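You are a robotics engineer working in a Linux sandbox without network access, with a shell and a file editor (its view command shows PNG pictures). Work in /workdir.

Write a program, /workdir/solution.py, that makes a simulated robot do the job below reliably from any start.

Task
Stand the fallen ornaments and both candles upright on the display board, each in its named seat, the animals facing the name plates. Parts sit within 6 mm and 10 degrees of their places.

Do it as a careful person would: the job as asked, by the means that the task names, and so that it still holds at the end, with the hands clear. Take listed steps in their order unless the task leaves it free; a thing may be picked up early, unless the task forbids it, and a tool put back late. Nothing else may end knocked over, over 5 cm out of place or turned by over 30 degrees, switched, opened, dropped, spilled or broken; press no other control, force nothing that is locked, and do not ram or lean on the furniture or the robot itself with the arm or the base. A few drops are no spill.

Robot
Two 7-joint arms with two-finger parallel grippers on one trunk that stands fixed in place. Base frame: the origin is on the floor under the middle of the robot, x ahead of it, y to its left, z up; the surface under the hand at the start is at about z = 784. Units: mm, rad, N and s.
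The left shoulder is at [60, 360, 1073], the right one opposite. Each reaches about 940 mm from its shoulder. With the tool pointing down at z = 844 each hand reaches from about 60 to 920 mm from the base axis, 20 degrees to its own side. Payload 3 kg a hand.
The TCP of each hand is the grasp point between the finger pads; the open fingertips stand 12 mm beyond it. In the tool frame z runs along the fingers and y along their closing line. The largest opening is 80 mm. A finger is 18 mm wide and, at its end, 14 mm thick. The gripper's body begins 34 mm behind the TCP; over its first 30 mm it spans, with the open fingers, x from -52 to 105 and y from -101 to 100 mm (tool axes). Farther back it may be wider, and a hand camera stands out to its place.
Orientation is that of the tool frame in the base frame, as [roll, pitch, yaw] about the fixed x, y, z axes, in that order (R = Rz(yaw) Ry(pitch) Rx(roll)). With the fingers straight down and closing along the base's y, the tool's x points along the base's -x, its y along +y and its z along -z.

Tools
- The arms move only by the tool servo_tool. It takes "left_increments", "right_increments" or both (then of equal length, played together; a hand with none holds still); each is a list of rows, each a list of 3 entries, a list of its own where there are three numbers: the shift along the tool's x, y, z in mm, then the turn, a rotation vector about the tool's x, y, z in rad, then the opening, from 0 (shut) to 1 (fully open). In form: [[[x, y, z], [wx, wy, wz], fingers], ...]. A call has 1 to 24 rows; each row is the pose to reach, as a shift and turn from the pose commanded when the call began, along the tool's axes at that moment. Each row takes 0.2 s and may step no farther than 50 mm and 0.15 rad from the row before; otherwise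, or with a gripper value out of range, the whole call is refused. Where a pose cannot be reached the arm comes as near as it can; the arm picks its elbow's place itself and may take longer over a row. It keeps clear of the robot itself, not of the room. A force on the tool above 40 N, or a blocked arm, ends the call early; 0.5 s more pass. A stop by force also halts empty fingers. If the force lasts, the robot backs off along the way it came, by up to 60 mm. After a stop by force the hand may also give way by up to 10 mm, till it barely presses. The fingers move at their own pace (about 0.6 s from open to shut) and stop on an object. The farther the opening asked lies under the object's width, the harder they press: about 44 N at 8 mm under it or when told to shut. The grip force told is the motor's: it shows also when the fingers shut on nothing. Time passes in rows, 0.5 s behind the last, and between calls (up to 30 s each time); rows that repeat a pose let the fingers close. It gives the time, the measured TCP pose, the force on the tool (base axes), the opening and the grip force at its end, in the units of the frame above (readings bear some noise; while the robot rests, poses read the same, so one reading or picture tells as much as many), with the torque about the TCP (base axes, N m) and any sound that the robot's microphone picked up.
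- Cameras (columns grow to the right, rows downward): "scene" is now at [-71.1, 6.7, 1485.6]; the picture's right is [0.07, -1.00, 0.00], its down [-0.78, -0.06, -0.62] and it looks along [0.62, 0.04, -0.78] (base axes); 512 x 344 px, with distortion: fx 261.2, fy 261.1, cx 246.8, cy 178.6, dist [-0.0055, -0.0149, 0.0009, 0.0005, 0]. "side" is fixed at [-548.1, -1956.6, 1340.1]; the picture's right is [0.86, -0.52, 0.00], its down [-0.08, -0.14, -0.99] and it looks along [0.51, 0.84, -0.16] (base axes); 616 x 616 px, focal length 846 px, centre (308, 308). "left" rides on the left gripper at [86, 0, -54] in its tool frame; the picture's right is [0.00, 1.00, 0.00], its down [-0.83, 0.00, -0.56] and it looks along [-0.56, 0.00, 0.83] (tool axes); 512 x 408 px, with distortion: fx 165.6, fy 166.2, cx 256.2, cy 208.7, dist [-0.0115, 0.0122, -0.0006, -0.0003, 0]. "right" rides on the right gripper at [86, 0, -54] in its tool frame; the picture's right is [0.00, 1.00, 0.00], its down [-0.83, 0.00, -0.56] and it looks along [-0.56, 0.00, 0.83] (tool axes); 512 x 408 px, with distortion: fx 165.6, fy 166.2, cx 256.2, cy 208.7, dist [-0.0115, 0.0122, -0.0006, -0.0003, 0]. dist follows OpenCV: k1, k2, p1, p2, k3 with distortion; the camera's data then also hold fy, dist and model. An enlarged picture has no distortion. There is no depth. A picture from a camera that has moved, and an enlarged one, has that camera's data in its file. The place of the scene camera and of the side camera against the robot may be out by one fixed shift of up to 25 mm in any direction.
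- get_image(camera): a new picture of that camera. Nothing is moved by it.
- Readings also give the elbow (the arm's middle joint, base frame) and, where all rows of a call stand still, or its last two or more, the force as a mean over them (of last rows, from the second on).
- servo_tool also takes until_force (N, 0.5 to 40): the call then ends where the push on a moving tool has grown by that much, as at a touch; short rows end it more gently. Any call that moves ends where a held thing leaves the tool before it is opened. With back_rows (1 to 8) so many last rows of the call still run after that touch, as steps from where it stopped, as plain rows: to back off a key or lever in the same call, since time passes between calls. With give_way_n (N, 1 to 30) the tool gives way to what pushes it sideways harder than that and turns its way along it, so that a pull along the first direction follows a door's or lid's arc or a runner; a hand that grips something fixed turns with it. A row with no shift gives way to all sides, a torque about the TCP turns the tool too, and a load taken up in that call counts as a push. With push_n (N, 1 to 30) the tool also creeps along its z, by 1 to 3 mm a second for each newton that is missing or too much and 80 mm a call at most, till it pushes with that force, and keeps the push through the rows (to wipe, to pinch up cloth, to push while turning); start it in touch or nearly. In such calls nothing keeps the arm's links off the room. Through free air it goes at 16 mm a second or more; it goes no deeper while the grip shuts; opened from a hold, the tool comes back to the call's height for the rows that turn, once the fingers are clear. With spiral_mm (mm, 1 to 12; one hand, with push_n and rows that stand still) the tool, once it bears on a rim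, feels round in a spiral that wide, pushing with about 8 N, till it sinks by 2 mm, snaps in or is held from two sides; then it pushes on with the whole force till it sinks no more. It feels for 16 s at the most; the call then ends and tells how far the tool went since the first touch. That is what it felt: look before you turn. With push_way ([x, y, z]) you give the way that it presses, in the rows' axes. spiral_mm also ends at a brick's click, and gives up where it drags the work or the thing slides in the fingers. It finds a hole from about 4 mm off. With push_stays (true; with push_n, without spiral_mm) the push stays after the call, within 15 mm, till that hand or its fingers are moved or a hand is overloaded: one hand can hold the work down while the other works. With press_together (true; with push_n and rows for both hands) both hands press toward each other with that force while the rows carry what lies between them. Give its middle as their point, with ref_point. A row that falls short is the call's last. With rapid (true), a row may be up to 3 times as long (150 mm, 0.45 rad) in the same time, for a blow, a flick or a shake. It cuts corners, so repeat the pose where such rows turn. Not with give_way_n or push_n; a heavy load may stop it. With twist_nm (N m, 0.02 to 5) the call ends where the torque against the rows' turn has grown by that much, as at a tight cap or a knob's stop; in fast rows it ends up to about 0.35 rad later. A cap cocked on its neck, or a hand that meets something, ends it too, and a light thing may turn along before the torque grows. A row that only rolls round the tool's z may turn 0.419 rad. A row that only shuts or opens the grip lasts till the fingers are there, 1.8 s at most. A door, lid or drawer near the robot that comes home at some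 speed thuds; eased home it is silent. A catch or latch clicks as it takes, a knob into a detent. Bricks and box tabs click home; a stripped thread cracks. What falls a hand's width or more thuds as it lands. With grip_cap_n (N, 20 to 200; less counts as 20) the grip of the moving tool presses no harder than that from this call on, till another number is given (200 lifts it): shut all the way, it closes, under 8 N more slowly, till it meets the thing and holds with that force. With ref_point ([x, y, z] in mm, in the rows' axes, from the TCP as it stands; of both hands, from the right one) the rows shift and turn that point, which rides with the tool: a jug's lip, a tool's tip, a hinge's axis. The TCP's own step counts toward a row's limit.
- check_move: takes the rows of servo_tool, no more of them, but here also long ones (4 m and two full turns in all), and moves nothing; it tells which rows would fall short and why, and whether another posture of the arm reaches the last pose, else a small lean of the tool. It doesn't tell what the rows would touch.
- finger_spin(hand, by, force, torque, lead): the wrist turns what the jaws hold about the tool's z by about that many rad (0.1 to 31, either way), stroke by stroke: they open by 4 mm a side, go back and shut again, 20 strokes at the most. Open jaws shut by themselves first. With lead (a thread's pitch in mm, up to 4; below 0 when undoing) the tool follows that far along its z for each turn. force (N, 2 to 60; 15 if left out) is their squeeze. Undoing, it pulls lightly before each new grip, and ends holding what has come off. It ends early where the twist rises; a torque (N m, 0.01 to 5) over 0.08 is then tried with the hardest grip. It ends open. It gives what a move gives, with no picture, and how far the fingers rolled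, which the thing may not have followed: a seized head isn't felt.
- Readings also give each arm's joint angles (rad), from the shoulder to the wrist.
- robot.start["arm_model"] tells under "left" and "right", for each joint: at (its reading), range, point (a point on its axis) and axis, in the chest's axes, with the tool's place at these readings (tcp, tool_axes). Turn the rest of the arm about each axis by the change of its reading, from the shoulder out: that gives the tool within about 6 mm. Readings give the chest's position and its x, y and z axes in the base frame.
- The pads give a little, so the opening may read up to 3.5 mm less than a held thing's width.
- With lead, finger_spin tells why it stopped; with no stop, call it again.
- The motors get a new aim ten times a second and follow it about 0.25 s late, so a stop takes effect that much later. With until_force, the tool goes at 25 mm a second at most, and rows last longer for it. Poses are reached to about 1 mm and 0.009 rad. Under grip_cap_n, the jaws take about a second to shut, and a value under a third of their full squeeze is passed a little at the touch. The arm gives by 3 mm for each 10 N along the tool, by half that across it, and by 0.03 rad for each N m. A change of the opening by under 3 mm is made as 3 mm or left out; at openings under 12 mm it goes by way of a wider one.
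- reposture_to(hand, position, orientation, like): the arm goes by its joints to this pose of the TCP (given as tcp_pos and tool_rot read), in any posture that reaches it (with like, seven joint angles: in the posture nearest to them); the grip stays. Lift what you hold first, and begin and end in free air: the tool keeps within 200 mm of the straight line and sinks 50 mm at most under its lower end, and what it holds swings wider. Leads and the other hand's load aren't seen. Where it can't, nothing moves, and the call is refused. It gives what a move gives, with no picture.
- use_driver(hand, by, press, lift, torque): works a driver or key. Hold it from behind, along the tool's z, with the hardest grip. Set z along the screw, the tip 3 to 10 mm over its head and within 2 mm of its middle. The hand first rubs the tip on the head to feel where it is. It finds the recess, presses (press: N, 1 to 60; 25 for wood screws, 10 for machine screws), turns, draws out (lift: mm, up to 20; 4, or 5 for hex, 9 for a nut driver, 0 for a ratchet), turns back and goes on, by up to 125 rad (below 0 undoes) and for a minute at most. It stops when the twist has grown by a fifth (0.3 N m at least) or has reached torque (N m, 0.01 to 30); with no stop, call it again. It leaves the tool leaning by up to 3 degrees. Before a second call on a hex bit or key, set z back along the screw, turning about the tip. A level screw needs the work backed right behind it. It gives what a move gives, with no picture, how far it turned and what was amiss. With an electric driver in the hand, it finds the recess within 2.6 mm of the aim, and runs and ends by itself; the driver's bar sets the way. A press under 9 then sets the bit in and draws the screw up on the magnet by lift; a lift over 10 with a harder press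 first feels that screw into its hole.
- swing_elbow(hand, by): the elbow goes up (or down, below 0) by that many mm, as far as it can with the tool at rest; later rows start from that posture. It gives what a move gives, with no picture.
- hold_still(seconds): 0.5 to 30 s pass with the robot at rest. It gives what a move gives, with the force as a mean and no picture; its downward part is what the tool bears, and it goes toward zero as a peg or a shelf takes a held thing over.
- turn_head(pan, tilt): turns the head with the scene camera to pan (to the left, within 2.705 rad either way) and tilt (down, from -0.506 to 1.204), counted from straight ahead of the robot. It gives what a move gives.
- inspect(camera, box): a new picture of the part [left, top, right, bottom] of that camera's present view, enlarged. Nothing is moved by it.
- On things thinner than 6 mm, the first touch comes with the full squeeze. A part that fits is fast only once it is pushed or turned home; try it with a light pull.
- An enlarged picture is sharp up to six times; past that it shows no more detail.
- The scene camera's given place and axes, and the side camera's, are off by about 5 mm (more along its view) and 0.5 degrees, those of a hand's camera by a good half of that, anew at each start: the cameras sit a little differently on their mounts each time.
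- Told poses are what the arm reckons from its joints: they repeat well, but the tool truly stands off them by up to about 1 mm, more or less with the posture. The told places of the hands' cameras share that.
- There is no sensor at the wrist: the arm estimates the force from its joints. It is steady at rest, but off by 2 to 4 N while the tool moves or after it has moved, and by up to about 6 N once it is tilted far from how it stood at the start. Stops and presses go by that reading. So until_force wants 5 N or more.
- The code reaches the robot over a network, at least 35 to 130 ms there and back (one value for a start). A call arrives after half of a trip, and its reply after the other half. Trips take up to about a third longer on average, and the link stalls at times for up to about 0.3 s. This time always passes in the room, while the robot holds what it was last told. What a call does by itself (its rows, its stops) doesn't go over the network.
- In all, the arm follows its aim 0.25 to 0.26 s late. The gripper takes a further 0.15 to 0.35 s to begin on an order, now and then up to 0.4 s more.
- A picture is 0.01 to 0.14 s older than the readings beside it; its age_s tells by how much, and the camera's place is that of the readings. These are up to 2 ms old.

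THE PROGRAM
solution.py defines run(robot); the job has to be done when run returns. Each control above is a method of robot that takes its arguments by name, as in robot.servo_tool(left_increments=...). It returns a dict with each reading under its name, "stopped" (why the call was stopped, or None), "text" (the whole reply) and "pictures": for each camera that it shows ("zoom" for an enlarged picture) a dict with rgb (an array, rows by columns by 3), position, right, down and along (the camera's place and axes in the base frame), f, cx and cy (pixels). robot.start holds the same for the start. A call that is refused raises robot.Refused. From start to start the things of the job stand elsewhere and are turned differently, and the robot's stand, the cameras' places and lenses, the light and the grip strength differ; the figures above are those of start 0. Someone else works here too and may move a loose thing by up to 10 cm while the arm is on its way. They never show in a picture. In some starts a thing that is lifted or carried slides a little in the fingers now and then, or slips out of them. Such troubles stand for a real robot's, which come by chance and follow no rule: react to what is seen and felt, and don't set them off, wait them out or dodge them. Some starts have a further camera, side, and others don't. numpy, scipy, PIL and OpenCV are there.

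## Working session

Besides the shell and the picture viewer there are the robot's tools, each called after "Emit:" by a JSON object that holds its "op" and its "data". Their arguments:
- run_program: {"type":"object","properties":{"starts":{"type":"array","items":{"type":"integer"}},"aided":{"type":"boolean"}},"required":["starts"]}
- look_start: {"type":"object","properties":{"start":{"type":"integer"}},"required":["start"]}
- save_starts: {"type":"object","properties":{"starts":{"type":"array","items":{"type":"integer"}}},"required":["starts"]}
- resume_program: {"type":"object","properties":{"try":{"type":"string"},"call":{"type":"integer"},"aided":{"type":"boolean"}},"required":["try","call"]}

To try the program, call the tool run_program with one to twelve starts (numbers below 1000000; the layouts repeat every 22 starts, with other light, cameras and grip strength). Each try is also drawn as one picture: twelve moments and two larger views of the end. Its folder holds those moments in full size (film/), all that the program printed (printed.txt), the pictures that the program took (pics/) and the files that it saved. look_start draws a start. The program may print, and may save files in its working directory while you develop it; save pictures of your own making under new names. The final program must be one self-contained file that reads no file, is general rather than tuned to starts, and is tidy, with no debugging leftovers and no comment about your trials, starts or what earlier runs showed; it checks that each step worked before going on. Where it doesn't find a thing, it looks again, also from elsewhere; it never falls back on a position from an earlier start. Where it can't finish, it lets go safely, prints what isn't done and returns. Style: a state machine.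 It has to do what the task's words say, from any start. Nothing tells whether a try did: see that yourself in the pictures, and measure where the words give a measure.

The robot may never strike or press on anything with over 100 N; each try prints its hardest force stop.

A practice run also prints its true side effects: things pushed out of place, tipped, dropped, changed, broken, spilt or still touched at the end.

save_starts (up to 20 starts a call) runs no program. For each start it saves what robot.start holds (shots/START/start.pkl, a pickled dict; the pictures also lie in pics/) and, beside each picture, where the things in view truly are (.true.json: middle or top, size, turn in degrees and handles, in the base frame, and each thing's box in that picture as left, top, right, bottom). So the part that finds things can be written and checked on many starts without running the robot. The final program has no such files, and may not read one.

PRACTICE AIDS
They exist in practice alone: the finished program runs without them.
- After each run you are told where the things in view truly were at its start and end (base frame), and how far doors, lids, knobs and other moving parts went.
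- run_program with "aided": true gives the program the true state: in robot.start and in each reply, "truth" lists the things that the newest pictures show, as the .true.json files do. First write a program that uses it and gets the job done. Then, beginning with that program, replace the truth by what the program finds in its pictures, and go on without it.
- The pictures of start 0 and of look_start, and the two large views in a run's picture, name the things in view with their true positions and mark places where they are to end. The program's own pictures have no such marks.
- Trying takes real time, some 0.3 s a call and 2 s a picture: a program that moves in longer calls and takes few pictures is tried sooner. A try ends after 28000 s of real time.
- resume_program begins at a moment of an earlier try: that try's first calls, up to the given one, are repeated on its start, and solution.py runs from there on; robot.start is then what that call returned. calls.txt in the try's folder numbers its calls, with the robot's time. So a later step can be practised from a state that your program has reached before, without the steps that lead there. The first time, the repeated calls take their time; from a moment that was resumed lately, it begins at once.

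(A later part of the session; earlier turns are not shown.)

```bash
cd /workdir && cat src/70_plans.py src/36_room.py
```

```text
# ------------------------------------------------------------------ planning

APPROACH, HOVER = 70.0, 45.0
SEAT_LEAN, POT_SEAT_LEAN = 41, 86
STANDING_HEADROOM, LONGEST_DROP = 6.0, 10.0
PURPOSES = {"seat": 0.0, "stand": 3.0, "pass": 3.5, "lay": 14.0, "clear": 0.0, "shift": 0.0}
FINGER_ROOM, POT_ROOM, AMPLE_POT_ROOM = 25.0, 40.0, 130.0
MEETING_PLACES = ((405, 0, 885), (385, 0, 915), (385, 0, 965), (385, 0, 1005))


def approaches(tools):
    return np.stack([backed(tools, distance) for distance in (APPROACH, 40, 15, 0)], 1)


def descents(tools):
    return np.stack([shifted(tools, Z * height) for height in (HOVER, 20, 0)], 1)


def clearance(obstacles, tools, opening):
    """The least clearance of the hand over each row of tool poses (n, k, 4, 4)."""
    flat = tools.reshape(-1, 4, 4)
    gaps = [obstacles.hand_gap(flat[first:first + 200], opening) for first in range(0, len(flat), 200)]
    return np.concatenate(gaps).reshape(tools.shape[:2]).min(1)


def seats_directly(shape, grasp):
    return grasp.lean <= (POT_SEAT_LEAN if shape.leafy else SEAT_LEAN) and not grasp.rough


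def plan_lowering(hand, thing, grasp, places, costs, room):
    """A reach that sets the held thing down at one of the places, with this much room round it."""
    cell, tools = hand.cell, places @ grasp.tool
    obstacles, ways = cell.obstacles(hand, thing, parked=True), descents(tools)
    others = np.vstack([NOTHING, *cell.screens(thing)])
    costs = costs + crowding(clearance(obstacles, np.concatenate([ways, approaches(tools)], 1), grasp.opening), 2, 10)
    costs += crowding(obstacles.hand_gap(ways[:, 0], grasp.opening), 5, 25) / 2
    for number in np.flatnonzero(np.isfinite(costs)):
        balls = move_balls(places[number], thing.shape.balls)
        costs[number] += crowding(ball_gaps(balls[None], others)[0], room, 2 * room + 10)
        costs[number] += crowding(obstacles.ball_gap(balls[None] + (0, 0, HOVER, 0))[0], 3, 10)
    reach = next(reaches(hand, ways, costs, obstacles, 48, grasp.carried(thing.shape)), None)
    if reach:
        reach.place = places[reach.number]
    return reach


def plan_seating(hand, thing, grasp):
    """A reach that sets the held thing into a free seat of its name; the reach's seat says which."""
    cell = hand.cell
    seats, places = zip(*[(seat, place) for seat in cell.free_seats(thing) for place in seat.poses(cell.board)])
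    costs = np.array([grasp.lean / 30 + 0.002 * seat.centre[1] * -np.sign(hand.arm.shoulder[1]) for seat in seats])
    reach = plan_lowering(hand, thing, grasp, np.array(places), costs, 2)
    if reach:
        reach.seat = seats[reach.number]
    return reach


def edge_costs(cell, shape, places):
    """What it costs to lay a thing down so near to the board or to the table's edge."""
    from_edge = apply(inverse(cell.room) @ places, shape.spheres[:, :3])[..., :2] - FURNITURE[0][0][:2]
    from_board = np.abs(apply(inverse(cell.board) @ places, shape.spheres[:, :3])[..., :2]) - BOARD_HALF
    overhang = np.maximum(0, FURNITURE[0][0][0] - apply(inverse(cell.room) @ places, shape.sign_centre)[:, 0] + 40)
    return crowding(from_edge.min((1, 2)), 25, 50) + crowding(from_board.max(2).min(1), 6, 12) + overhang / 40


def plan_putting(hand, thing, grasp, rotation):
    """A reach that puts the held thing on the free table before the board, tilted as by the rotation.

    Where the fingers reach a little lower than the thing, it is let go from their height.
    """
    cell, shape = hand.cell, thing.shape
    tool = shape.resting(rotation, (0, 0, 0)) @ grasp.tool
    drop = np.clip(3 - apply(tool, Gripper.at(grasp.opening).points[:, :3])[:, 2].min(), 0, LONGEST_DROP)
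    wanted = 0.28 * hand.arm.shoulder[1] - cell.room[1, 3] if shape.leafy else np.clip(cell.free_seats(thing)[0].centre[1], -120, 120)
    sites = list(itertools.product((-150, -200), range(-240, 241, 80), range(0, 360, 30)))
    places = np.array([cell.room @ shape.resting(turn(Z, yaw) @ rotation, (x, y, drop - BOARD_THICKNESS)) for x, y, yaw in sites])
    costs = np.array([abs(y - wanted) / 300 + (-150 - x) / 150 for x, y, _ in sites]) + edge_costs(cell, shape, places)
    if shape.leafy:
        wanted_room = cell.room_wanted([other for other in cell.placed(thing) if not other.seat])
        costs += np.maximum(0, AMPLE_POT_ROOM + 20 - ball_gaps(move_balls(places, shape.balls), wanted_room)) / 30
    return plan_lowering(hand, thing, grasp, places, costs + drop / 3, 35)


def plan_laying(hand, thing, grasp, frame):
    """A reach that lays the thing on the free table as it lay at this pose; once it is held, in the best way that there is.

    One that lay on its back is tipped, so that it rolls onto its side.
    """
    shape, rotations = thing.shape, [frame[:3, :3]]
    if hand.load:
        rests = [rest @ spin[:3, :3] for rest in shape.rests if rest[2, 2] > -0.9 for spin in shape.variants(np.eye(4))]
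        tipped = [frame[:3, :3] @ turn(X, roll) for roll in (22, -22) if frame[2, 2] < -0.9]
        rotations = sorted(rests, key=lambda rest: rest[2] @ grasp.tool[:3, 2])[:3] + tipped + rotations + [hand.load_pose[:3, :3]]
    return next(filter(None, (plan_putting(hand, thing, grasp, rotation) for rotation in rotations)), None)


def plan_shifting(hand, thing, grasp, frame):
    """A reach that lays the thing down as it lay at this pose, but a little farther from the others."""
    def room(places):
        return ball_gaps(move_balls(np.array(places), shape.balls), others)

    cell, shape = hand.cell, thing.shape
    others, obstacles = np.vstack([NOTHING, *cell.screens(thing)]), cell.obstacles(hand, thing, parked=True)
    shifts = np.array([(x, side * y, 0) for x in (-5, -15, -30) for y in range(30, 81, 10) for side in (1, -1)], float)
    costs = np.linalg.norm(shifts, axis=1) / 150 + crowding(-shifts[:, 0], 0, 15) / 2
    places, halfway = (np.array([shifted(frame, cell.board[:3, :3] @ shift * part) for shift in shifts]) for part in (1, 0.5))
    ways = approaches(places @ grasp.tool)
    costs += edge_costs(cell, shape, places) + crowding(room(places), 5, 100) + np.where(room(halfway) < room([frame]), np.inf, 0)
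    passed = np.concatenate([ways, shifted(halfway @ grasp.tool, Z * 12)[:, None]], 1)
    costs += crowding(clearance(obstacles, passed, grasp.opening), 1, 10)
    reach = next(reaches(hand, ways, costs, obstacles), None)
    if reach:
        reach.place = places[reach.number]
    return reach


def mutual_gaps(one, other, relative, fine=False):
    """Gaps between two grippers, for poses (n, 4, 4) of the other in the frame of the one."""
    def gaps(gripper, frames, of):
        return gripper.boxes.distance(apply(frames, (of.fine_points if fine else of.points)[:, :3])).min(1)

    return np.minimum(gaps(one, relative, other), gaps(other, inverse(relative), one))


def passing_gap(given, taken, relative):
    """The least gap between the grippers while the taker comes in and the giver draws back."""
    coming = np.array([backed(relative, distance) for distance in (0, 12, 30, 60)])
    going = np.array([shifted(relative, Z * distance) for distance in (0, 12, 30, 60)])
    return min(mutual_gaps(Gripper.at(given.width), Gripper.at(taken.opening), coming, True).min(),
               mutual_gaps(Gripper.at(given.opening), Gripper.at(taken.width), going, True).min())


@functools.cache
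def takings(shape):
    """The grasps by which a second hand may take a thing over, as tool poses in its frame."""
    options = [(grasp, variant @ grasp.tool) for grasp in shape.grasps if seats_directly(shape, grasp)
               for variant in shape.variants(np.eye(4))]
    return [grasp for grasp, _ in options], np.array([tool for _, tool in options])


@functools.cache
def partners(shape, grasp):
    """The best grasps for taking the thing from a hand that holds it like this, with what they cost."""
    grasps, tools = takings(shape)
    relative, own = inverse(grasp.tool) @ tools, np.array([other.cost + other.lean / 30 for other in grasps])
    narrowest = Gripper.at(min(other.opening for other in grasps))
    least, found = own + crowding(mutual_gaps(Gripper.at(grasp.width), narrowest, relative), 2.5, 10), []
    for number in np.argsort(least)[:min(60, np.isfinite(least).sum())]:
        if len(found) > 3 and least[number] > found[3][0]:
            break
        other = grasps[number]
        cost = own[number] + crowding(passing_gap(grasp, other, relative[number]), 2.5, 10)
        if np.isfinite(cost):
            found = sorted(found + [(float(cost), Grasp(tools[number], other.width, other.cost))], key=lambda one: one[0])
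    return found


def meeting_poses(giver, grasp, other, upright):
    """Poses of a thing between the hands, such that each hand comes from its own side and from above."""
    ahead, side = grasp.tool[:3, 2], np.sign(giver.arm.shoulder[1])
    across = unit(other.tool[:3, 2] - ahead)
    down = -Z if upright else ahead + other.tool[:3, 2]
    own = tool_pose((grasp.tool[:3, 3] + other.tool[:3, 3]) / 2, down - across * (down @ across), across)
    attitudes = list(itertools.product((0, 30, -30, 60, -60), (0, 30, 60), (0, 25, -25)))
    frames = [pose(turn(Z, yaw) @ turn(Y, -pitch) @ turn(X, roll)) @ tool_pose((0, 0, 0), -Z, Y * side) @ inverse(own)
              for yaw, pitch, roll in attitudes]
    tolls = (0.004, 0.04, 0.02) if upright else (0.004, 0.002, 0.004)
    toppling = upright * 12 * np.maximum(0, math.cos(20 * DEG) - np.array(frames)[:, 2, 2])
    costs = [cost + place[2] / 100 for place in MEETING_PLACES for cost in np.abs(attitudes) @ tolls + toppling]
    return np.array([shifted(frame, place) for place in MEETING_PLACES for frame in frames]), np.array(costs) - min(costs)


def plan_pass(giver, thing, grasp):
    """The giver's reach to a meeting of the hands; with it comes the taker's reach."""
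    cell, taker, obstacles = giver.cell, giver.other, giver.cell.obstacles(without=thing)
    seatings = [(cost, plan_seating(taker, thing, other), other) for cost, other in partners(thing.shape, grasp)[:4]]
    for seating, other in sorted([(cost + reach.cost, other) for cost, reach, other in seatings if reach], key=lambda one: one[0]):
        frames, costs = meeting_poses(giver, grasp, other, thing.shape.leafy)
        costs += crowding(obstacles.ball_gap(move_balls(frames, thing.shape.balls)), 15, 35)
        giving, taking = approaches(frames @ grasp.tool), approaches(frames @ other.tool)
        costs += crowding(np.minimum(clearance(obstacles, giving, grasp.opening), clearance(obstacles, taking, other.opening)), 15, 35)
        clear = np.flatnonzero(np.isfinite(costs))
        for hand, ways in ((giver, giving), (taker, taking)) if len(clear) else ():
            costs[clear] += 0.7 * hand.arm.postures(ways[clear, -1])[1].min(1)
        for gives in itertools.islice(reaches(giver, giving, costs, obstacles, 24, grasp.carried(thing.shape)), 6):
            arm = giver.solid(gives.joints[-1], gripper=False)[1]
            way, arms = taking[[gives.number]], Obstacles(obstacles.boxes.boxes, [obstacles.balls, *arm])
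            held = Obstacles(arms.boxes.boxes, [arms.balls, move_balls(frames[gives.number], thing.shape.foliage)])
            takes = next(reaches(taker, way, crowding(clearance(arms, way, other.opening), 8, 20), held), None)
            if takes and Obstacles([(np.eye(4), *ROBOT_STAND)], taker.solid(takes.joints[-1], gripper=False)[1]).hand_gap(
                    giving[gives.number], grasp.opening).min() > 8:
                gives.takes, takes.grasp = takes, other
                gives.cost = (gives.cost + takes.cost) / 2 + seating - seatings[0][0]
                return gives
    return None


def plan_onward(hand, thing, grasp, purpose, picked_at):
    if purpose == "seat":
        return plan_seating(hand, thing, grasp)
    if purpose == "pass":
        return plan_pass(hand, thing, grasp)
    if purpose == "shift":
        return plan_shifting(hand, thing, grasp, picked_at)
    if purpose in ("lay", "clear"):
        return plan_laying(hand, thing, grasp, picked_at)
    return plan_putting(hand, thing, grasp, np.eye(3))


def purpose_cost(shape, grasp, purpose):
    """How ill a grasp suits a purpose: to seat the thing, stand it up, pass it on, or just to move it."""
    if purpose == "seat":
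        return grasp.lean / 30 if seats_directly(shape, grasp) else np.inf
    if purpose == "stand":
        return float(crowding(grasp.headroom, STANDING_HEADROOM, 16))
    if purpose == "pass":
        return partners(shape, grasp)[0][0] if partners(shape, grasp) else np.inf
    return 4.0 * (purpose == "clear" and grasp.rough)


def pick_obstacles(cell, thing):
    """What a hand must keep clear of to grip the thing, the ground that it lies on included."""
    ground = pose(None, (*thing.centre[:2], min(thing.shape.lowest(thing.pose) + 1.5, cell.ground(thing.centre) + 3)))
    return cell.obstacles(without=thing, more=[(ground, (-70, -70, -9), (70, 70, 0))])


def pick_options(cell, thing, rough):
    """The grasps that there is room for: each with the thing's pose that it belongs to, its way in and its cost."""
    shape, obstacles, options = thing.shape, pick_obstacles(cell, thing), []
    frames, floor = shape.variants(thing.pose), thing.shape.lowest(thing.pose)
    for grasp in [grasp for grasp in shape.grasps if rough or not grasp.rough]:
        tools = frames @ grasp.tool
        lowest = apply(tools, Gripper.at(grasp.opening).points[:, :3])[..., 2].min(1)
        options += [(grasp, frames[k], tools[k]) for k in np.flatnonzero((lowest > floor + 1) & (tools[:, 2, 2] < 0.15))]
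    if not options:
        return [], [], None, np.zeros(0)
    grasps, frames, tools = zip(*options)
    ways, openings = approaches(np.array(tools)), np.array([grasp.opening for grasp in grasps])
    costs, everything = np.array([grasp.cost for grasp in grasps]), cell.obstacles()
    for failed in thing.failed_grips:
        relative = inverse(failed) @ ways[:, -1]
        costs += 3 * ((np.abs(np.einsum("nii->ni", relative)).min(1) > 0.93) & (np.linalg.norm(relative[:, :3, 3], axis=1) < 8))
    for opening in set(openings):
        same = openings == opening
        passed = np.concatenate([ways[same], shifted(ways[same, -1:], Z * 30)], 1)
        costs[same] += crowding(clearance(obstacles, passed, opening), 1, 9)
        costs[same] += crowding(clearance(everything, ways[same, :1], opening), 4, 25) / 2
    return grasps, frames, ways, costs


def purpose_costs(shape, grasps, costs, purpose, bound):
    """The costs of the grasps with those of a purpose added. Passes are slow to judge, so only the likely ones are."""
    costs, totals = costs + PURPOSES[purpose], np.full(len(costs), np.inf)
    for number in np.argsort(costs)[:(costs < bound).sum()]:
        if purpose == "pass" and np.isfinite(totals).sum() > 24 and costs[number] > totals.min():
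            break
        totals[number] = costs[number] + purpose_cost(shape, grasps[number], purpose)
    return totals


def plan_pick(cell, thing, purposes):
    """The best reach to grip the thing for one of the purposes; with it come its grasp and purpose."""
    grasps, frames, ways, costs = pick_options(cell, thing, "shift" in purposes or "clear" in purposes)
    best = None
    for purpose in purposes if np.isfinite(costs).any() else ():
        totals = purpose_costs(thing.shape, grasps, costs, purpose, best.cost if best else np.inf)
        for hand in cell.hands.values():
            tried = set()
            for reach in reaches(hand, ways, totals, cell.obstacles(hand, parked=True)):
                grasp = grasps[reach.number]
                if len(tried) > 8 or (best and reach.cost > best.cost):
                    break
                onward = None if grasp in tried else plan_onward(hand, thing, grasp, purpose, frames[reach.number])
                tried.add(grasp)
                if onward:
                    reach.cost += onward.cost / 2
                    reach.grasp, reach.place, reach.purpose = grasp, frames[reach.number], purpose
                    best = reach if best is None or reach.cost < best.cost else best
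                    break
    return best


# ---------------------------------------------- the board and the room round it
# Places are in the board's frame: origin in the middle of its top, x away from the name plates.
# The room's frame is the board's as it is first found.

TABLE_HEIGHT = 784.0
BOARD_HALF = np.array([65.0, 340.0])
BOARD_THICKNESS = 17.0
POCKET_DEPTH, FELT_DEPTH = 6.0, 3.2
PLATE_X, PLATE_Z, PLATE_HALF = -51.5, 1.0, np.array([9.45, 34.4])
SEAT_X = 11.0
TABLE_TOP = (((-340, -380), (417, 385)), ((-340, 0), (-20, 520)))
FURNITURE = (
    ((-333, -369, -800), (417, 1200, -BOARD_THICKNESS)),                      # table
    ((412, -1500, -800), (700, 1500, 1500)),                                  # wall
    ((-28, 377, -20), (417, 513, 1500)),                                      # pillar
    ((-90, 505, -20), (417, 1200, 1500)),                                     # other people's things
    ((200, -1500, -800), (417, -495, -40)),                                   # dresser
    ((355, -1500, -40), (417, -495, 1500)),                                   # mirror
    ((220, -1500, 140), (417, -510, 1500)))                                   # curtain
BOARD_BOX = ((*-BOARD_HALF, -BOARD_THICKNESS), (*BOARD_HALF, 0))
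BEHIND_BOARD = ((70, -480, -20), (417, 385, 205))
FRESHENER = Shape.strung(np.array([0, 0, 20, 46]), np.array([0, 0, 185, 46]))
ROBOT_STAND = ((-400, -500, 0), (170, 500, 742))                              # in the base frame


class Seat:
    def __init__(self, name, y, length, width):
        self.name, self.centre, self.half = name, np.array([SEAT_X, y, 0.0]), np.array([length, width]) / 2
        self.round = name == "candle"

    def poses(self, board):
        """The ways in which its thing may stand in it; an animal has one, facing the name plate."""
        folds = SHAPES[self.name].folds
        return np.array([board @ pose(turn(Z, 180 + 360 * k / folds), self.centre - Z * POCKET_DEPTH) for k in range(folds)])


SEATS = [Seat("spray", 289.6, 38.7, 38.7), Seat("panda", 206.7, 54.6, 36.2), Seat("rhino", 123.8, 57.6, 39.2),
         Seat("candle", 40.8, 53.1, 53.1), Seat("candle", -42.2, 53.1, 53.1), Seat("lion", -123.3, 57.1, 31.2),
         Seat("tiger", -200.4, 87.9, 33.2), Seat("pot", -295.6, 59.5, 59.5)]

# The pot comes last, because its flowers overhang the seats beside it.
ORDER = ("panda", "rhino", "lion", "spray", "candle", "candle", "tiger", "pot")
```

```bash
cd /workdir && head -c 1200 runs/041_start302/calls.txt; echo ...; awk -F'[ :]+' '{print}' runs/041_start302/calls.txt | grep -n "" | sed -n 455,520p | cut -c1-230; ls runs/041_start302/film; ls runs/041_start302/pics | wc -l
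```

```text
1 0.2 s inspect
2 2.2 s reposture_to
3 3.9 s reposture_to
4 7.1 s reposture_to
5 8.7 s reposture_to
6 10.4 s reposture_to
7 10.6 s inspect
8 12.4 s reposture_to
9 14.1 s reposture_to
10 14.2 s inspect
11 15.9 s reposture_to
12 17.4 s reposture_to
13 17.6 s inspect
14 22.8 s reposture_to
15 25.0 s reposture_to
16 25.1 s inspect
17 28.2 s reposture_to
18 28.3 s inspect
19 29.8 s reposture_to
20 31.9 s reposture_to
21 34.5 s reposture_to
22 36.2 s reposture_to
23 36.3 s inspect
24 38.8 s reposture_to
25 40.4 s reposture_to
26 40.5 s inspect
27 43.0 s reposture_to
28 45.3 s reposture_to
29 45.5 s inspect
30 48.8 s reposture_to
31 49.0 s inspect
32 53.9 s reposture_to
33 56.6 s reposture_to
34 56.8 s inspect
35 59.1 s reposture_to
36 61.3 s reposture_to
37 62.1 s inspect
38 62.4 s inspect
39 62.5 s inspect
40 62.6 s inspect
41 62.9 s inspect
42 63.1 s inspect
43 65.0 s inspect
44 67.9 s inspect
45 69.6 s inspect
46 70.9 s inspect
47 72.3 s inspect
48 74.1 s inspect
49 75.7 s inspect
50 78.1 s inspect
51 80.2 s inspect
52 82.7 s inspect
53 85.3 s inspect
54 88.3 s inspect
55 88.5 s inspect
56 90.5 s reposture_to
57 92.3 s reposture_to
58 92.4 s inspect
59 96.1 s reposture_to
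60 98.5 s re...
455:455 794.5 s reposture_to
456:456 795.9 s reposture_to
457:457 796.0 s inspect
458:458 796.2 s inspect
459:459 798.5 s servo_tool
460:460 801.5 s servo_tool
461:461 803.2 s servo_tool
462:462 804.5 s servo_tool
463:463 808.0 s servo_tool
464:464 809.5 s reposture_to
465:465 811.2 s reposture_to
466:466 813.5 s reposture_to
467:467 814.4 s servo_tool
468:468 815.9 s servo_tool
469:469 817.9 s reposture_to
470:470 820.0 s reposture_to
471:471 820.1 s inspect
472:472 823.4 s reposture_to
473:473 823.5 s inspect
474:474 825.3 s reposture_to
475:475 825.5 s inspect
476:476 827.2 s reposture_to
477:477 828.9 s reposture_to
478:478 830.8 s reposture_to
479:479 830.9 s inspect
480:480 832.6 s reposture_to
481:481 835.1 s reposture_to
482:482 835.2 s inspect
483:483 837.8 s reposture_to
484:484 837.9 s inspect
485:485 840.5 s reposture_to
486:486 842.2 s reposture_to
487:487 844.6 s reposture_to
488:488 844.8 s inspect
489:489 846.8 s reposture_to
490:490 850.0 s reposture_to
491:491 852.3 s reposture_to
492:492 852.4 s inspect
493:493 855.0 s reposture_to
494:494 855.1 s inspect
495:495 858.2 s reposture_to
496:496 861.2 s reposture_to
497:497 863.0 s reposture_to
498:498 865.2 s reposture_to
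499:499 865.3 s inspect
500:500 867.1 s reposture_to
501:501 868.8 s reposture_to
502:502 870.5 s reposture_to
503:503 870.7 s inspect
504:504 870.8 s inspect
505:505 873.1 s reposture_to
506:506 875.2 s reposture_to
507:507 875.3 s inspect
508:508 879.9 s reposture_to
509:509 881.8 s reposture_to
510:510 883.5 s servo_tool
511:511 885.9 s reposture_to
512:512 887.5 s reposture_to
513:513 889.8 s reposture_to
514:514 889.9 s inspect
515:515 893.0 s servo_tool
516:516 896.0 s servo_tool
517:517 897.8 s servo_tool
518:518 899.6 s servo_tool
519:519 902.3 s servo_tool
520:520 902.5 s inspect
00_0s.png
01_34s.png
02_85s.png
03_121s.png
04_182s.png
05_258s.png
06_400s.png
07_562s.png
08_695s.png
09_813s.png
10_1006s.png
11_1173s.png
400
```

```bash
cd /workdir && cat dev/record.py dev/trace.py dev/resume.py; cat tools/pm.py tools/lg
```

```text
import pickle,time
np.set_printoptions(precision=2,suppress=True,linewidth=200)
def six(T): return np.r_[T[:3,3],Rotation.from_matrix(T[:3,:3]).as_euler('xyz',degrees=True)]
REC=[]; TAG=['']; LOG=open('log.txt','w')
def log(*a): print(*a,file=LOG,flush=True)
_vi=View.__init__
def _vinit(s,camera,picture,boxes,balls):
    _vi(s,camera,picture,boxes,balls); c=camera.cell; s.number=len(REC)
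    REC.append(dict(picture={**{k:picture[k] for k in('position','right','down','along','f','cx','cy')},'jpg':cv2.imencode('.jpg',picture['rgb'],[cv2.IMWRITE_JPEG_QUALITY,97,cv2.IMWRITE_JPEG_SAMPLING_FACTOR,cv2.IMWRITE_JPEG_SAMPLING_FACTOR_444])[1]},cam=camera.name,boxes=boxes,balls=balls,tag=TAG[0],
      truth=c.readings.get('truth'),error=camera.error.copy(),cast=camera.cast.copy(),board=c.board,time=c.readings['time_s'],
      things=[(t.name,t.pose) for t in c.things],seats=[t.seat and SEATS.index(t.seat) for t in c.things],freshener=c.freshener,hands={n:(h.tool,h.width,h.joints,h.load and h.load.name,h.load and h.load_pose) for n,h in c.hands.items()}))
View.__init__=_vinit
def dump(c):
    pickle.dump(dict(views=REC,board=c.room,errors={n:k.error for n,k in c.cameras.items()},casts={n:k.cast for n,k in c.cameras.items()},
       start={k:v for k,v in c.robot.start.items() if k!='pictures'}),open('rec.pkl','wb'))

# ---- development tracing
NAMES={'spray':'spray','candle':'gold candle','pot':'flower pot'}
def truth_of(c,name,near):
    T=[x for x in c.readings.get('truth') or () if NAMES.get(name,name) in x['name']]
    return min(T,key=lambda x:np.linalg.norm(x['centre']-near)) if T else None
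def vs_truth(c,name,frame):
    if frame is None: return None
    ce=apply(frame,SHAPES[name].centre); x=truth_of(c,name,ce)
    return x and f"err{(ce-x['centre']).round(1)} tilt {math.degrees(math.acos(min(1,frame[2,2]))):.0f}/{x['tilt']} yaw {math.degrees(math.atan2(frame[1,0],frame[0,0])):.0f}/{x['yaw']}"
CALLS=[0]; T0=time.time()
_call=Cell.call
def _c(s,control,**a):
    CALLS[0]+=1; r=_call(s,control,**a)
    if r['stopped']: 
        h=a.get('hand') or ('left' if 'left_increments' in a else 'right')
        log('      stop',CALLS[0],control,h,r['stopped'][:70],np.array(r[h+'_tcp_pos']),np.array(r[h+'_contact_force']))
    snd=[l for l in r['text'].split('\n') if 'sound' in l.lower() or 'heard' in l.lower()]
    if snd: log('      SOUND',CALLS[0],snd)
    return r
Cell.call=_c
def wrap_state(name):
    f=getattr(Job,name)
    @functools.wraps(f)
    def g(s):
        TAG[0]=name+' '+(s.thing.name if s.thing else ''); t=time.process_time()
        log(f"{name} {s.thing.name if s.thing else ''} call {CALLS[0]} view {len(REC)} t {s.cell.readings['time_s']:.0f} real {time.time()-T0:.0f}")
        try: r=f(s)
        except Trouble as e: log('   TROUBLE',e); raise
        if name in('choose','route') and s.reach and r.__name__ in('pick','place','pass_on'):
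            q=s.reach; g_=q.grasp or (q.takes and q.takes.grasp)
            log('   plan',s.thing.name,q.hand.name,q.purpose or r.__name__,f'cost {q.cost:.1f}',six(q.goal).round(),g_ and f'at {g_.tool[:3,3].round()} lean {g_.lean:.0f} w {g_.width:.0f}')
        if name=='survey':
            log('   '+'; '.join(f"{t.name} {'SEAT' if t.seat else None if t.pose is None else t.centre.round()}" for t in s.cell.things))
        if name=='verify' and STOP_AFTER and s.thing.name==STOP_AFTER: return None
        return r
    setattr(Job,name,g)
for n in 'align survey choose pick shift lift route pass_on place verify abandon recover finish'.split(): wrap_state(n)
_locate=locate
def locate(cell,thing,views):
    old=thing.pose; _locate(cell,thing,views)
    log('   locate',thing.name,[v.number for v in views],np.array([agreement(thing.shape,thing.pose,v,cell.screens(thing)) for v in views]),'moved',np.array(difference(old,thing.pose,thing.shape.centre)),vs_truth(cell,thing.name,thing.pose))
_ml=measure_load
def measure_load(hand,*h):
    old=hand.load_pose; t=time.process_time(); v=_ml(hand,*h); d=inverse(hand.tool)@hand.load_pose@inverse(old)@hand.tool
    log('   load',hand.load.name,[x.number for x in v],np.array([agreement(hand.load.shape,hand.load_pose,x,hand.cell.screens()) for x in v]),'moved',six(d).round(1),vs_truth(hand.cell,hand.load.name,hand.load_pose),f'w {hand.width} {time.process_time()-t:.1f}s')
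    for x in v: REC[x.number]['fitted']=(hand.load.name,hand.load_pose)
    return v
_grip=grip
def grip(hand,thing,grasp,frame):
    log('   grip off',six(inverse(frame@grasp.tool)@hand.tool).round(1),'force',hand.reading('contact_force'))
    _grip(hand,thing,grasp,frame); log('   grip',hand.width,round(grasp.width,1),hand.reading('gripper_force'),hand.reading('contact_force'))
_lower=lower
def lower(hand,goal):
    r=_lower(hand,goal); log('   lower',round(r,1),six(inverse(goal)@hand.tool).round(1),hand.reading('contact_force')); return r
_cal=calibrate
def calibrate(board,views,bp,cp,screens=()):
    b,m=_cal(board,views,bp,cp,screens)
    if len(views)>1 or (bp is SLIDING_PLAY and m<.55): log('   board',[v.number for v in views],six(inverse(board)@b),round(m,2))
    return b,m
_an=anchored
def anchored(camera,view,shape,frame):
    e=view.told; v=_an(camera,view,shape,frame); REC[v.number]['anchor']=v.told@inverse(e); return v
_si=sits_in
def sits_in(cell,seat,frame):
    r=_si(cell,seat,frame); log('   sits',r,six(inverse(nearest(seat.poses(cell.board),frame))@frame).round(1),vs_truth(cell,seat.name,frame)); return r
_pw=plan_watch
def plan_watch(holder,goal):
    t=time.process_time(); r=_pw(holder,goal)
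    log('   watch',r and (round(r.cost,1),(apply(r.goal,holder.cell.cameras[r.hand.name].mount[:3,3])-goal[:3,3]).round()),f'{time.process_time()-t:.1f}s'); return r
_hop=Hand.hop
def hop(s,a,b,tool=None):
    try: r=_hop(s,a,b,tool)
    except Trouble as e:
        if not getattr(e,'told',0):
            e.told=1; o=s.cell.obstacles(s); g=lambda q:s.gap(np.array([q]),o,s.width,s.load_balls())[0].round()
            log('      HOPFAIL',s.name,a,b,s.joints,g(a),g(b),g(s.joints),'other',s.other.joints)
        raise
    if not r: log('      hop astray',s.name,b,s.joints)
    return r
Hand.hop=hop
_bs=board_stays
def board_stays(cell,view):
    b=cell.board; r=_bs(cell,view)
    if not r: log('   BOARD MOVED',six(inverse(b)@cell.board))
    return r
_ws=watch_seat
def watch_seat(cell,thing,view):
    had=thing.seat; _ws(cell,thing,view)
    if had and not thing.seat: log('   WATCHSEAT',thing.name,view.number,vs_truth(cell,thing.name,thing.pose))
STOP_AFTER=None
def run(robot):
    j=Job(robot)
    try: j.run()
    finally: dump(j.cell); log('end',CALLS[0],len(REC),j.cell.readings['time_s'],time.time()-T0,time.process_time())

# ---- development: rebuild the job from a recorded view
import glob
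class Proxy:
    def __init__(s,robot,n): s.r=robot; s.start=pickle.load(open(f'/workdir/shots/{n}/start.pkl','rb'))
    def __getattr__(s,k): return getattr(s.r,k)
def restore(robot,run,view,load=None):
    d=pickle.load(open(f'/workdir/runs/{run}/rec.pkl','rb')); r=d['views'][view]
    j=Job(Proxy(robot,int(run.split('start')[1]))); c=j.cell; c.readings.update(robot.start); j.aligned=True
    c.board,c.freshener=r['board'],r['freshener']; c.room=d.get('room',d['board'])
    for n,k in c.cameras.items(): k.error,k.cast=d['errors'][n],d['casts'][n]
    for t,(_,p),s in zip(c.things,r['things'],r['seats']): t.pose=p; t.seat=None if s is None else SEATS[s]
    for n,h in c.hands.items():
        h.fingers=min(1,h.width/80); tool,w,_,name,lp=r['hands'][n]
        if name and load is not False:
            h.load=j.thing=next(t for t in c.things if t.name==name and t.pose is None); h.grasp=Grasp(inverse(lp)@tool,w+2); h.fingers=0.; h.load.picked_at=lp; j.purposes=('seat',)
    return j
def go(j,state):
    while state:
        try: state=state()
        except Trouble as e:
            print(f"{state.__name__}: {e}"); j.troubles+=1
            if j.thing: j.thing.setbacks+=1
            state=j.recover if j.troubles<6 else j.finish
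import sys,glob,cv2,numpy as np,os
run=sys.argv[1]; fs=sorted(glob.glob(f'/workdir/runs/{run}/pics/*_zoom.png'),key=lambda f:int(os.path.basename(f).split('_')[0]))
num=lambda f:int(os.path.basename(f).split('_')[0])
if len(sys.argv)==2: print([num(f) for f in fs]); sys.exit()
sel=[]
for a in sys.argv[2:]:
    if '-' in a: lo,hi=map(int,a.split('-')); sel+=[f for f in fs if lo<=num(f)<=hi]
    else: sel+=[f for f in fs if num(f)==int(a)]
ims=[]
for f in sel:
    im=cv2.imread(f); im=cv2.convertScaleAbs(im,alpha=115/max(im.mean(),50)); k=320/im.shape[1]; im=cv2.resize(im,(320,int(im.shape[0]*k)),interpolation=cv2.INTER_AREA)
    cv2.putText(im,str(num(f)),(3,14),0,.5,(0,255,255),1); ims.append(np.pad(im,((0,256-im.shape[0]),(0,0),(0,0))))
while len(ims)%5: ims.append(ims[0]*0)
cv2.imwrite('/workdir/viz/m.png',np.vstack([np.hstack(ims[i:i+5]) for i in range(0,len(ims),5)])); print(len(sel))
#!/bin/bash
# lg RUN from to : log lines without routine stops
sed -n "$2,$3p" /workdir/runs/$1/log.txt | grep -v "changed by as" | tr -s ' ' | cut -c1-${4:-200}
```

```bash
cd /workdir && python3 tools/pm.py 041_start302 | tr ',' '\n' | tr -d ' []' | awk '$1>425 && $1<476' | tr '\n' ' '; python3 tools/pm.py 041_start302 432-475; sed -n 425,470p runs/041_start302/calls.txt | tr '\n' ';'
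```

```text
442 443 460 462 463 465 466 473 474 9
425 738.2 s servo_tool;426 738.4 s inspect;427 738.5 s inspect;428 741.0 s reposture_to;429 742.5 s reposture_to;430 744.0 s reposture_to;431 745.6 s reposture_to;432 747.7 s reposture_to;433 749.7 s reposture_to;434 749.8 s inspect;435 751.0 s inspect;436 752.8 s reposture_to;437 754.6 s reposture_to;438 756.1 s reposture_to;439 758.5 s reposture_to;440 758.6 s inspect;441 768.1 s servo_tool;442 769.9 s reposture_to;443 771.5 s reposture_to;444 771.7 s inspect;445 774.4 s servo_tool;446 777.4 s servo_tool;447 778.7 s servo_tool;448 780.6 s servo_tool;449 783.3 s servo_tool;450 786.6 s reposture_to;451 788.6 s reposture_to;452 790.1 s servo_tool;453 791.5 s reposture_to;454 793.0 s reposture_to;455 794.5 s reposture_to;456 795.9 s reposture_to;457 796.0 s inspect;458 796.2 s inspect;459 798.5 s servo_tool;460 801.5 s servo_tool;461 803.2 s servo_tool;462 804.5 s servo_tool;463 808.0 s servo_tool;464 809.5 s reposture_to;465 811.2 s reposture_to;466 813.5 s reposture_to;467 814.4 s servo_tool;468 815.9 s servo_tool;469 817.9 s reposture_to;470 820.0 s reposture_to;
```

View /workdir/runs/041_start302/film/09_813s.png

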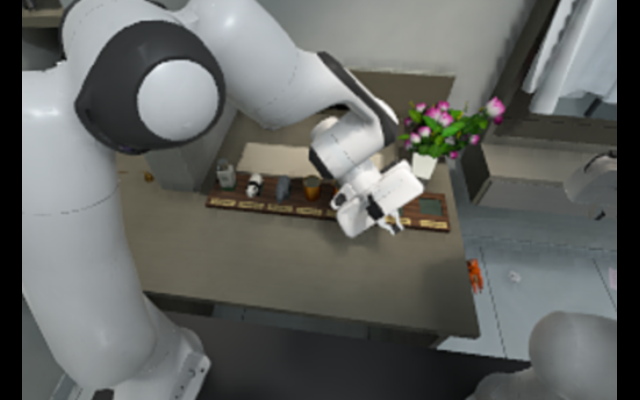

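View /workdir/viz/m.png

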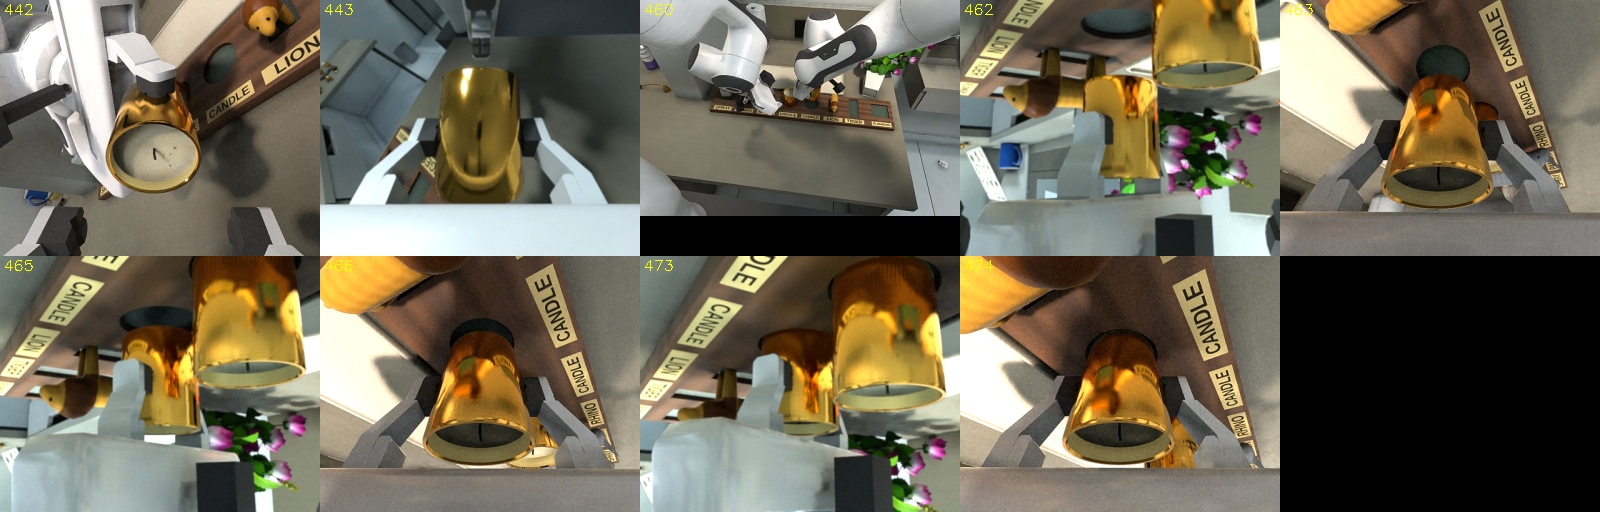

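```bash
cd /workdir && grep -h "slipped" runs/0[34]*/printed.txt | sort | uniq -c | sort -rn; ls runs | grep -c start; grep -l "slipped" runs/0[34]*/printed.txt | wc -l;  ls -d runs/0[34]* | wc -l
```

```text
      9 place: the panda slipped out of the left hand
      8 place: the spray slipped out of the left hand
      7 place: the tiger slipped out of the right hand
      7 pass_on: the lion slipped out of the left hand
      6 pass_on: the rhino slipped out of the right hand
      6 pass_on: the panda slipped out of the right hand
      5 pass_on: the pot slipped out of the left hand
      4 pass_on: the candle slipped out of the left hand
      4 lift: the pot slipped out of the left hand
      3 place: the pot slipped out of the right hand
      3 place: the candle slipped out of the left hand
      2 place: the tiger slipped out of the left hand
      2 place: the lion slipped out of the right hand
      2 lift: the tiger slipped out of the right hand
      2 lift: the tiger slipped out of the left hand
      2 lift: the rhino slipped out of the right hand
      2 lift: the candle slipped out of the left hand
      1 recover: the rhino slipped out of the left hand
      1 place: the rhino slipped out of the left hand
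      1 place: the panda slipped out of the right hand
      1 place: the lion slipped out of the left hand
      1 pass_on: the tiger slipped out of the right hand
      1 pass_on: the tiger slipped out of the left hand
      1 lift: the spray slipped out of the left hand
      1 lift: the panda slipped out of the right hand
178
43
121
```

```bash
cd /workdir && cp solution.py /tmp/solution_041.py && tools/build.sh dev/record.py dev/trace.py && cat src/30_arm.py | sed -n 1,170p
```

```text
2783 /workdir/solution.py


# ------------------------------------------------------- the robot's own body

OPENING = 80.0
PAD_MIDDLE, FINGERTIP = 3.0, 12.0
WRIST_BALLS = np.array([(0, 0, -135, 46), (0, 0, -175, 46), (0, 0, -210, 47), (42, 55, -140, 30),
                        (42, -55, -140, 30), (0, 80, -120, 16), (0, -80, -120, 16)], float)


class Gripper:
    """The hand's outline in its tool frame, for one opening."""

    known = {}

    def __init__(self, opening):
        half, same = opening / 2, np.eye(4)
        fingers = [(side, low, high) for side in (same, pose(turn(Z, 180))) for low, high in (
            ((-9, half, -7), (9, half + 14, FINGERTIP)),
            ((-10, half + 3, -15), (10, half + 20, -7)),
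            ((-10.5, half + 3, -34), (10.5, half + 26.5, -15)))]
        body = [(same, (-20, -101, -46), (20, 101, -34)),
                (same, (-25, -102, -114), (25, 102, -46)),
                (same, (-53, -16, -84), (-25, 16, -41)),
                (pose(turn(Y, -34), (90.5, 0, -64.5)), (-12.5, -16, -16), (12.5, 16, 16)),
                (pose(turn(Y, -21), (52, 0, -82)), (-30, -7, -7), (30, 7, 7))]
        self.in_view = Boxes(fingers + [(same, (-20, -101, -46), (11, 101, -35.5))])
        self.boxes = Boxes(fingers + body)
        self.points = np.pad(self.boxes.edge_points(26), ((0, 0), (0, 1)))
        self.fine_points = np.pad(self.boxes.edge_points(6), ((0, 0), (0, 1)))

    @classmethod
    def at(cls, opening):
        opening = round(float(np.clip(opening, 0, OPENING)))
        if opening not in cls.known:
            cls.known[opening] = cls(opening)
        return cls.known[opening]


class Obstacles:
    """Boxes and balls that a hand, its arm and its load have to keep clear of."""

    def __init__(self, boxes, balls):
        self.boxes = Boxes(boxes)
        self.balls = np.vstack([*balls, NOTHING])

    def near(self, balls, reach=60):
        centres, radii = balls[..., :3].reshape(-1, 3), balls[..., 3:].reshape(-1, 1)
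        low, high = (centres - radii).min(0) - reach, (centres + radii).max(0) + reach
        inside = ((self.balls[:, :3] + self.balls[:, 3:] > low) & (self.balls[:, :3] - self.balls[:, 3:] < high)).all(1)
        inside[-1] = True
        return self.balls[inside]

    def hide(self, eye, points):
        return screened(eye, points, self.balls) | self.boxes.cut(eye, points, 0)

    def ball_gap(self, balls):
        """Clearance of each set of balls (n, k, 4)."""
        to_boxes = (self.boxes.distance(balls[..., :3]) - balls[..., 3]).min(1)
        return np.minimum(to_boxes, ball_gaps(balls, self.near(balls)))

    def hand_gap(self, tools, opening):
        """Clearance of the gripper and its wrist at each tool pose (n, 4, 4)."""
        gripper = Gripper.at(opening)
        points = move_balls(tools, gripper.points)
        near = self.near(points)
        to_balls = (gripper.boxes.distance(apply(inverse(tools), near[:, :3])) - near[:, 3]).min(1)
        to_boxes = self.boxes.distance(points[..., :3]).min(1)
        return np.minimum(np.minimum(to_balls, to_boxes), self.ball_gap(move_balls(tools, WRIST_BALLS)))


class Arm:
    """Kinematics and rough outline of one arm, from the robot's arm model."""

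    REST = np.array([0, -0.3, 0, 2.2, 0, 1.2, -0.4])
    STIFFNESS = np.array([0.05, 0.1, 0.6, 0, 0.15, 0, 0.02])
    ELBOW_STRETCHED = 0.64

    def __init__(self, model, chest):
        self.at = np.array(model["at"])
        self.low, self.high = np.array(model["range"]).T
        self.low[3] = self.ELBOW_STRETCHED
        self.points = apply(chest, model["point"])
        self.axes = unit(model["axis"]) @ chest[:3, :3].T
        self.tool = chest @ pose(Rotation.from_matrix(np.array(model["tool_axes"]).T).as_matrix(), model["tcp"])
        self.cross = np.array([np.cross(np.eye(3), axis) for axis in self.axes])
        self.shoulder = self.points[1]
        self.column = np.array([(*(self.shoulder - Z * drop), radius)
                                for drop, radius in ((0, 125), (110, 70), (190, 75), (270, 100))])
        upper, elbow, wrist = self.points[2], self.points[3], self.points[4]
        back = self.axes[4] * np.sign(self.axes[4] @ (elbow - wrist))
        inward = -self.axes[5] * np.sign(self.shoulder[1])
        balls = [(2, self.shoulder + (upper - self.shoulder) * t, 66) for t in (0.45, 0.75)]
        balls += [(3, elbow + self.axes[3] * side, 62) for side in (-50, 50)]
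        balls += [(4, wrist + back * along + inward * side, radius) for along, side, radius in (
            (330, 0, 62), (270, 0, 60), (215, 15, 60), (165, 60, 50), (115, 82, 44), (65, 88, 46),
            (0, 78, 55), (0, 30, 56), (0, 0, 54))]
        self.link = np.array([link for link, _, _ in balls])
        self.balls = np.array([(*centre, radius) for _, centre, radius in balls])

    def links(self, joints):
        """Motion of each link from the model's posture: (n, 7, 4, 4) for joints (n, 7)."""
        angle = (joints - self.at)[..., None, None]
        steps = np.zeros(joints.shape + (4, 4))
        steps[..., :3, :3] = np.eye(3) + np.sin(angle) * self.cross + (1 - np.cos(angle)) * (self.cross @ self.cross)
        steps[..., :3, 3] = self.points - np.einsum("nkij,kj->nki", steps[..., :3, :3], self.points)
        steps[..., 3, 3] = 1
        for k in range(1, 7):
            steps[:, k] = steps[:, k - 1] @ steps[:, k]
        return steps

    def outline(self, joints):
        """Tool poses and the balls of the links."""
        links = self.links(joints)
        own = links[:, self.link]
        balls = np.tile(self.balls, (len(joints), 1, 1))
        balls[..., :3] = np.einsum("nkij,kj->nki", own[..., :3, :3], self.balls[:, :3]) + own[..., :3, 3]
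        return links[:, 6] @ self.tool, balls

    def load_gap(self, tools, links, load):
        """Clearance of a load (balls in the tool frame) from the arm itself, at each of its outlines."""
        own = np.concatenate([links[:, :-4], np.tile(self.column, (len(links), 1, 1))], 1)
        return ball_gaps(move_balls(inverse(tools), own), load)

    def refine(self, tools, joints, rounds, relax):
        """Damped least squares from the given joints; returns the joints and which of them arrived."""
        joints = joints.copy()
        for k in range(rounds):
            links = self.links(joints)
            now = links[:, 6] @ self.tool
            error = np.hstack([(tools[:, :3, 3] - now[:, :3, 3]) / 300,
                               rotvec(tools[:, :3, :3] @ np.swapaxes(now[:, :3, :3], 1, 2))])
            axes = np.einsum("nkij,kj->nki", links[..., :3, :3], self.axes)
            points = np.einsum("nkij,kj->nki", links[..., :3, :3], self.points) + links[..., :3, 3]
            jacobian = np.concatenate([np.cross(axes, now[:, None, :3, 3] - points) / 300, axes], 2)
            pull = np.zeros_like(joints)
            if relax and k < rounds - 6:
                pull = 0.6 * self.STIFFNESS * (self.REST - joints)
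                pull += np.maximum(0, self.low + 0.4 - joints) - np.maximum(0, joints - self.high + 0.4)
            rest = error - np.einsum("nki,nk->ni", jacobian, pull)
            solved = np.linalg.solve(np.swapaxes(jacobian, 1, 2) @ jacobian + 1e-3 * np.eye(6), rest[..., None])
            step = pull + (jacobian @ solved)[..., 0]
            step *= np.minimum(1, 0.5 / np.maximum(np.abs(step).max(1, keepdims=True), 1e-9))
            joints = np.clip(joints + step, self.low + 0.08, self.high - 0.08)
        return joints, np.linalg.norm(error, axis=1) < 0.003

    def postures(self, tools):
        """Several postures for each tool pose (n, k, 7) and their costs (n, k), infinite where there is none."""
        seeds = np.array([(0, 0.1, 0, 2.0, q5, 1.2, q7) for q5 in (-1.2, 1.2) for q7 in (-2.6, -0.8, 1.0)])
        seeds = np.tile(seeds, (len(tools), 1, 1))
        wrist = apply(tools, (0, 0, -200)) - self.shoulder
        seeds[..., 0] = np.arctan2(wrist[:, 1], wrist[:, 0])[:, None] * self.axes[0, 2]
        joints, found = self.refine(np.repeat(tools, seeds.shape[1], 0), seeds.reshape(-1, 7), 32, True)
        return joints.reshape(seeds.shape), np.where(found, self.awkwardness(joints), np.inf).reshape(seeds.shape[:2])

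    def awkwardness(self, joints):
        slack = np.minimum(joints - self.low, self.high - joints)
        swung_back = np.maximum(0, np.abs(joints[..., 0]) - 1.5)
        return (self.STIFFNESS * (joints - self.REST) ** 2 + 20 * np.maximum(0, 0.4 - slack) ** 2).sum(-1) + 6 * swung_back ** 2

    def follow(self, joints, tools):
        """Joints along a run of tool poses, or None where the arm cannot follow."""
        path, found = self.refine(tools, np.tile(joints, (len(tools), 1)), 14, False)
        return path if found.all() else None
```

Emit:
{"op": "run_program", "data": {"starts": [302,303], "aided": true}}

```text
start 302: the program ran to its end; ended at 978 s after 576 calls; force stops 0; side effects: none; picture: runs/042_start302/film.png
truly, at the start (base frame, mm): room spray bottle middle [674.0, 191.0, 806.0], turned -85.0 degrees; toy panda middle [672.0, 75.0, 807.0], turned -2.0 degrees; toy rhino middle [671.0, -42.0, 809.0], turned -172.0 degrees; gold candle middle [824.0, 199.0, 809.0], turned -89.0 degrees; gold candle middle [816.0, 75.0, 815.0], turned -74.0 degrees; toy lion middle [672.0, 302.0, 803.0], turned 6.0 degrees; toy tiger middle [852.0, -52.0, 801.0], turned 171.0 degrees; artificial flower pot middle [763.0, -225.0, 877.0], turned -104.0 degrees; display board middle [518.0, 65.0, 792.0], turned -90.0 degrees; lighter trigger middle [472.0, 893.0, 794.0], slid to -0.0 (shut 0.0, open 7.0); candle snuffer middle [537.0, 708.0, 802.0], turned -88.0 degrees; gas lighter middle [475.0, 862.0, 794.0], turned -90.0 degrees; flat tray middle [672.0, 130.0, 788.0], turned -90.0 degrees
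truly, at the end (base frame, mm): room spray bottle middle [530.0, 354.0, 849.0], turned 0.0 degrees; toy panda middle [516.0, 272.0, 823.0], turned -180.0 degrees; toy rhino middle [516.0, 189.0, 823.0], turned -180.0 degrees; gold candle middle [529.0, 22.0, 826.0], turned -54.0 degrees; gold candle middle [528.0, 107.0, 826.0], turned -74.0 degrees; toy lion middle [522.0, -57.0, 826.0], turned -180.0 degrees; toy tiger middle [522.0, -135.0, 825.0], turned 180.0 degrees; artificial flower pot middle [488.0, -182.0, 958.0], turned 180.0 degrees
truly, parts that move: lighter trigger slides from 0 (shut) to 7 (open) mm: -0 at the start, -0 to -0 on the way, -0 at the end; air freshener lid turns from 0 (shut) to 92 (open) degrees: -0 at the start, -0 to -0 on the way, -0 at the end; spray button slides from 0 (shut) to 2 (open) mm: -0 at the start, -0 to -0 on the way, -0 at the end; socket switch turns from -6 (shut) to 6 (open) degrees: -6 at the start, -6 to -6 on the way, -6 at the end; small spray bottle trigger turns from 0 (shut) to 20 (open) degrees: -0 at the start, -0 to -0 on the way, -0 at the end
the panda stands in its seat
the rhino stands in its seat
the lion stands in its seat
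the spray stands in its seat
the candle stands in its seat
the candle stands in its seat
the tiger stands in its seat
the pot stands in its seat
All things stand in their seats.

start 303: the program ran to its end; ended at 1112 s after 671 calls; force stops 0; side effects: none; picture: runs/042_start303/film.png
truly, at the start (base frame, mm): room spray bottle middle [681.0, 198.0, 806.0], turned -86.0 degrees; toy panda middle [677.0, 83.0, 807.0], turned -3.0 degrees; toy rhino middle [674.0, -34.0, 809.0], turned -173.0 degrees; gold candle middle [839.0, 149.0, 809.0], turned -82.0 degrees; gold candle middle [811.0, 63.0, 815.0], turned -82.0 degrees; toy lion middle [681.0, 310.0, 803.0], turned 5.0 degrees; toy tiger middle [860.0, -35.0, 801.0], turned 162.0 degrees; artificial flower pot middle [763.0, -225.0, 877.0], turned -104.0 degrees; display board middle [518.0, 65.0, 792.0], turned -90.0 degrees; candle snuffer middle [537.0, 708.0, 802.0], turned -88.0 degrees; gas lighter middle [475.0, 862.0, 794.0], turned -90.0 degrees
truly, at the end (base frame, mm): room spray bottle middle [529.0, 354.0, 849.0], turned 0.0 degrees; toy panda middle [514.0, 272.0, 823.0], turned 180.0 degrees; toy rhino middle [517.0, 189.0, 823.0], turned 180.0 degrees; gold candle middle [528.0, 23.0, 826.0], turned -85.0 degrees; gold candle middle [528.0, 107.0, 826.0], turned -92.0 degrees; toy lion middle [522.0, -58.0, 826.0], turned -180.0 degrees; toy tiger middle [521.0, -133.0, 825.0], turned 179.0 degrees; artificial flower pot middle [488.0, -182.0, 958.0], turned 179.0 degrees
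truly, parts that move: air freshener lid turns from 0 (shut) to 92 (open) degrees: -0 at the start, -0 to -0 on the way, -0 at the end; socket switch turns from -6 (shut) to 6 (open) degrees: -6 at the start, -6 to -6 on the way, -6 at the end; small spray bottle trigger turns from 0 (shut) to 20 (open) degrees: -0 at the start, -0 to -0 on the way, -0 at the end; air freshener lid catch slides from 0 (shut) to 4 (open) mm: -0 at the start, -0 to -0 on the way, -0 at the end; spray button slides from 0 (shut) to 2 (open) mm: -0 at the start, -0 to -0 on the way, -0 at the end
the panda stands in its seat
the lion stands in its seat
the spray stands in its seat
the candle stands in its seat
the candle stands in its seat
the rhino stands in its seat
the tiger stands in its seat
the pot stands in its seat
All things stand in their seats.
```

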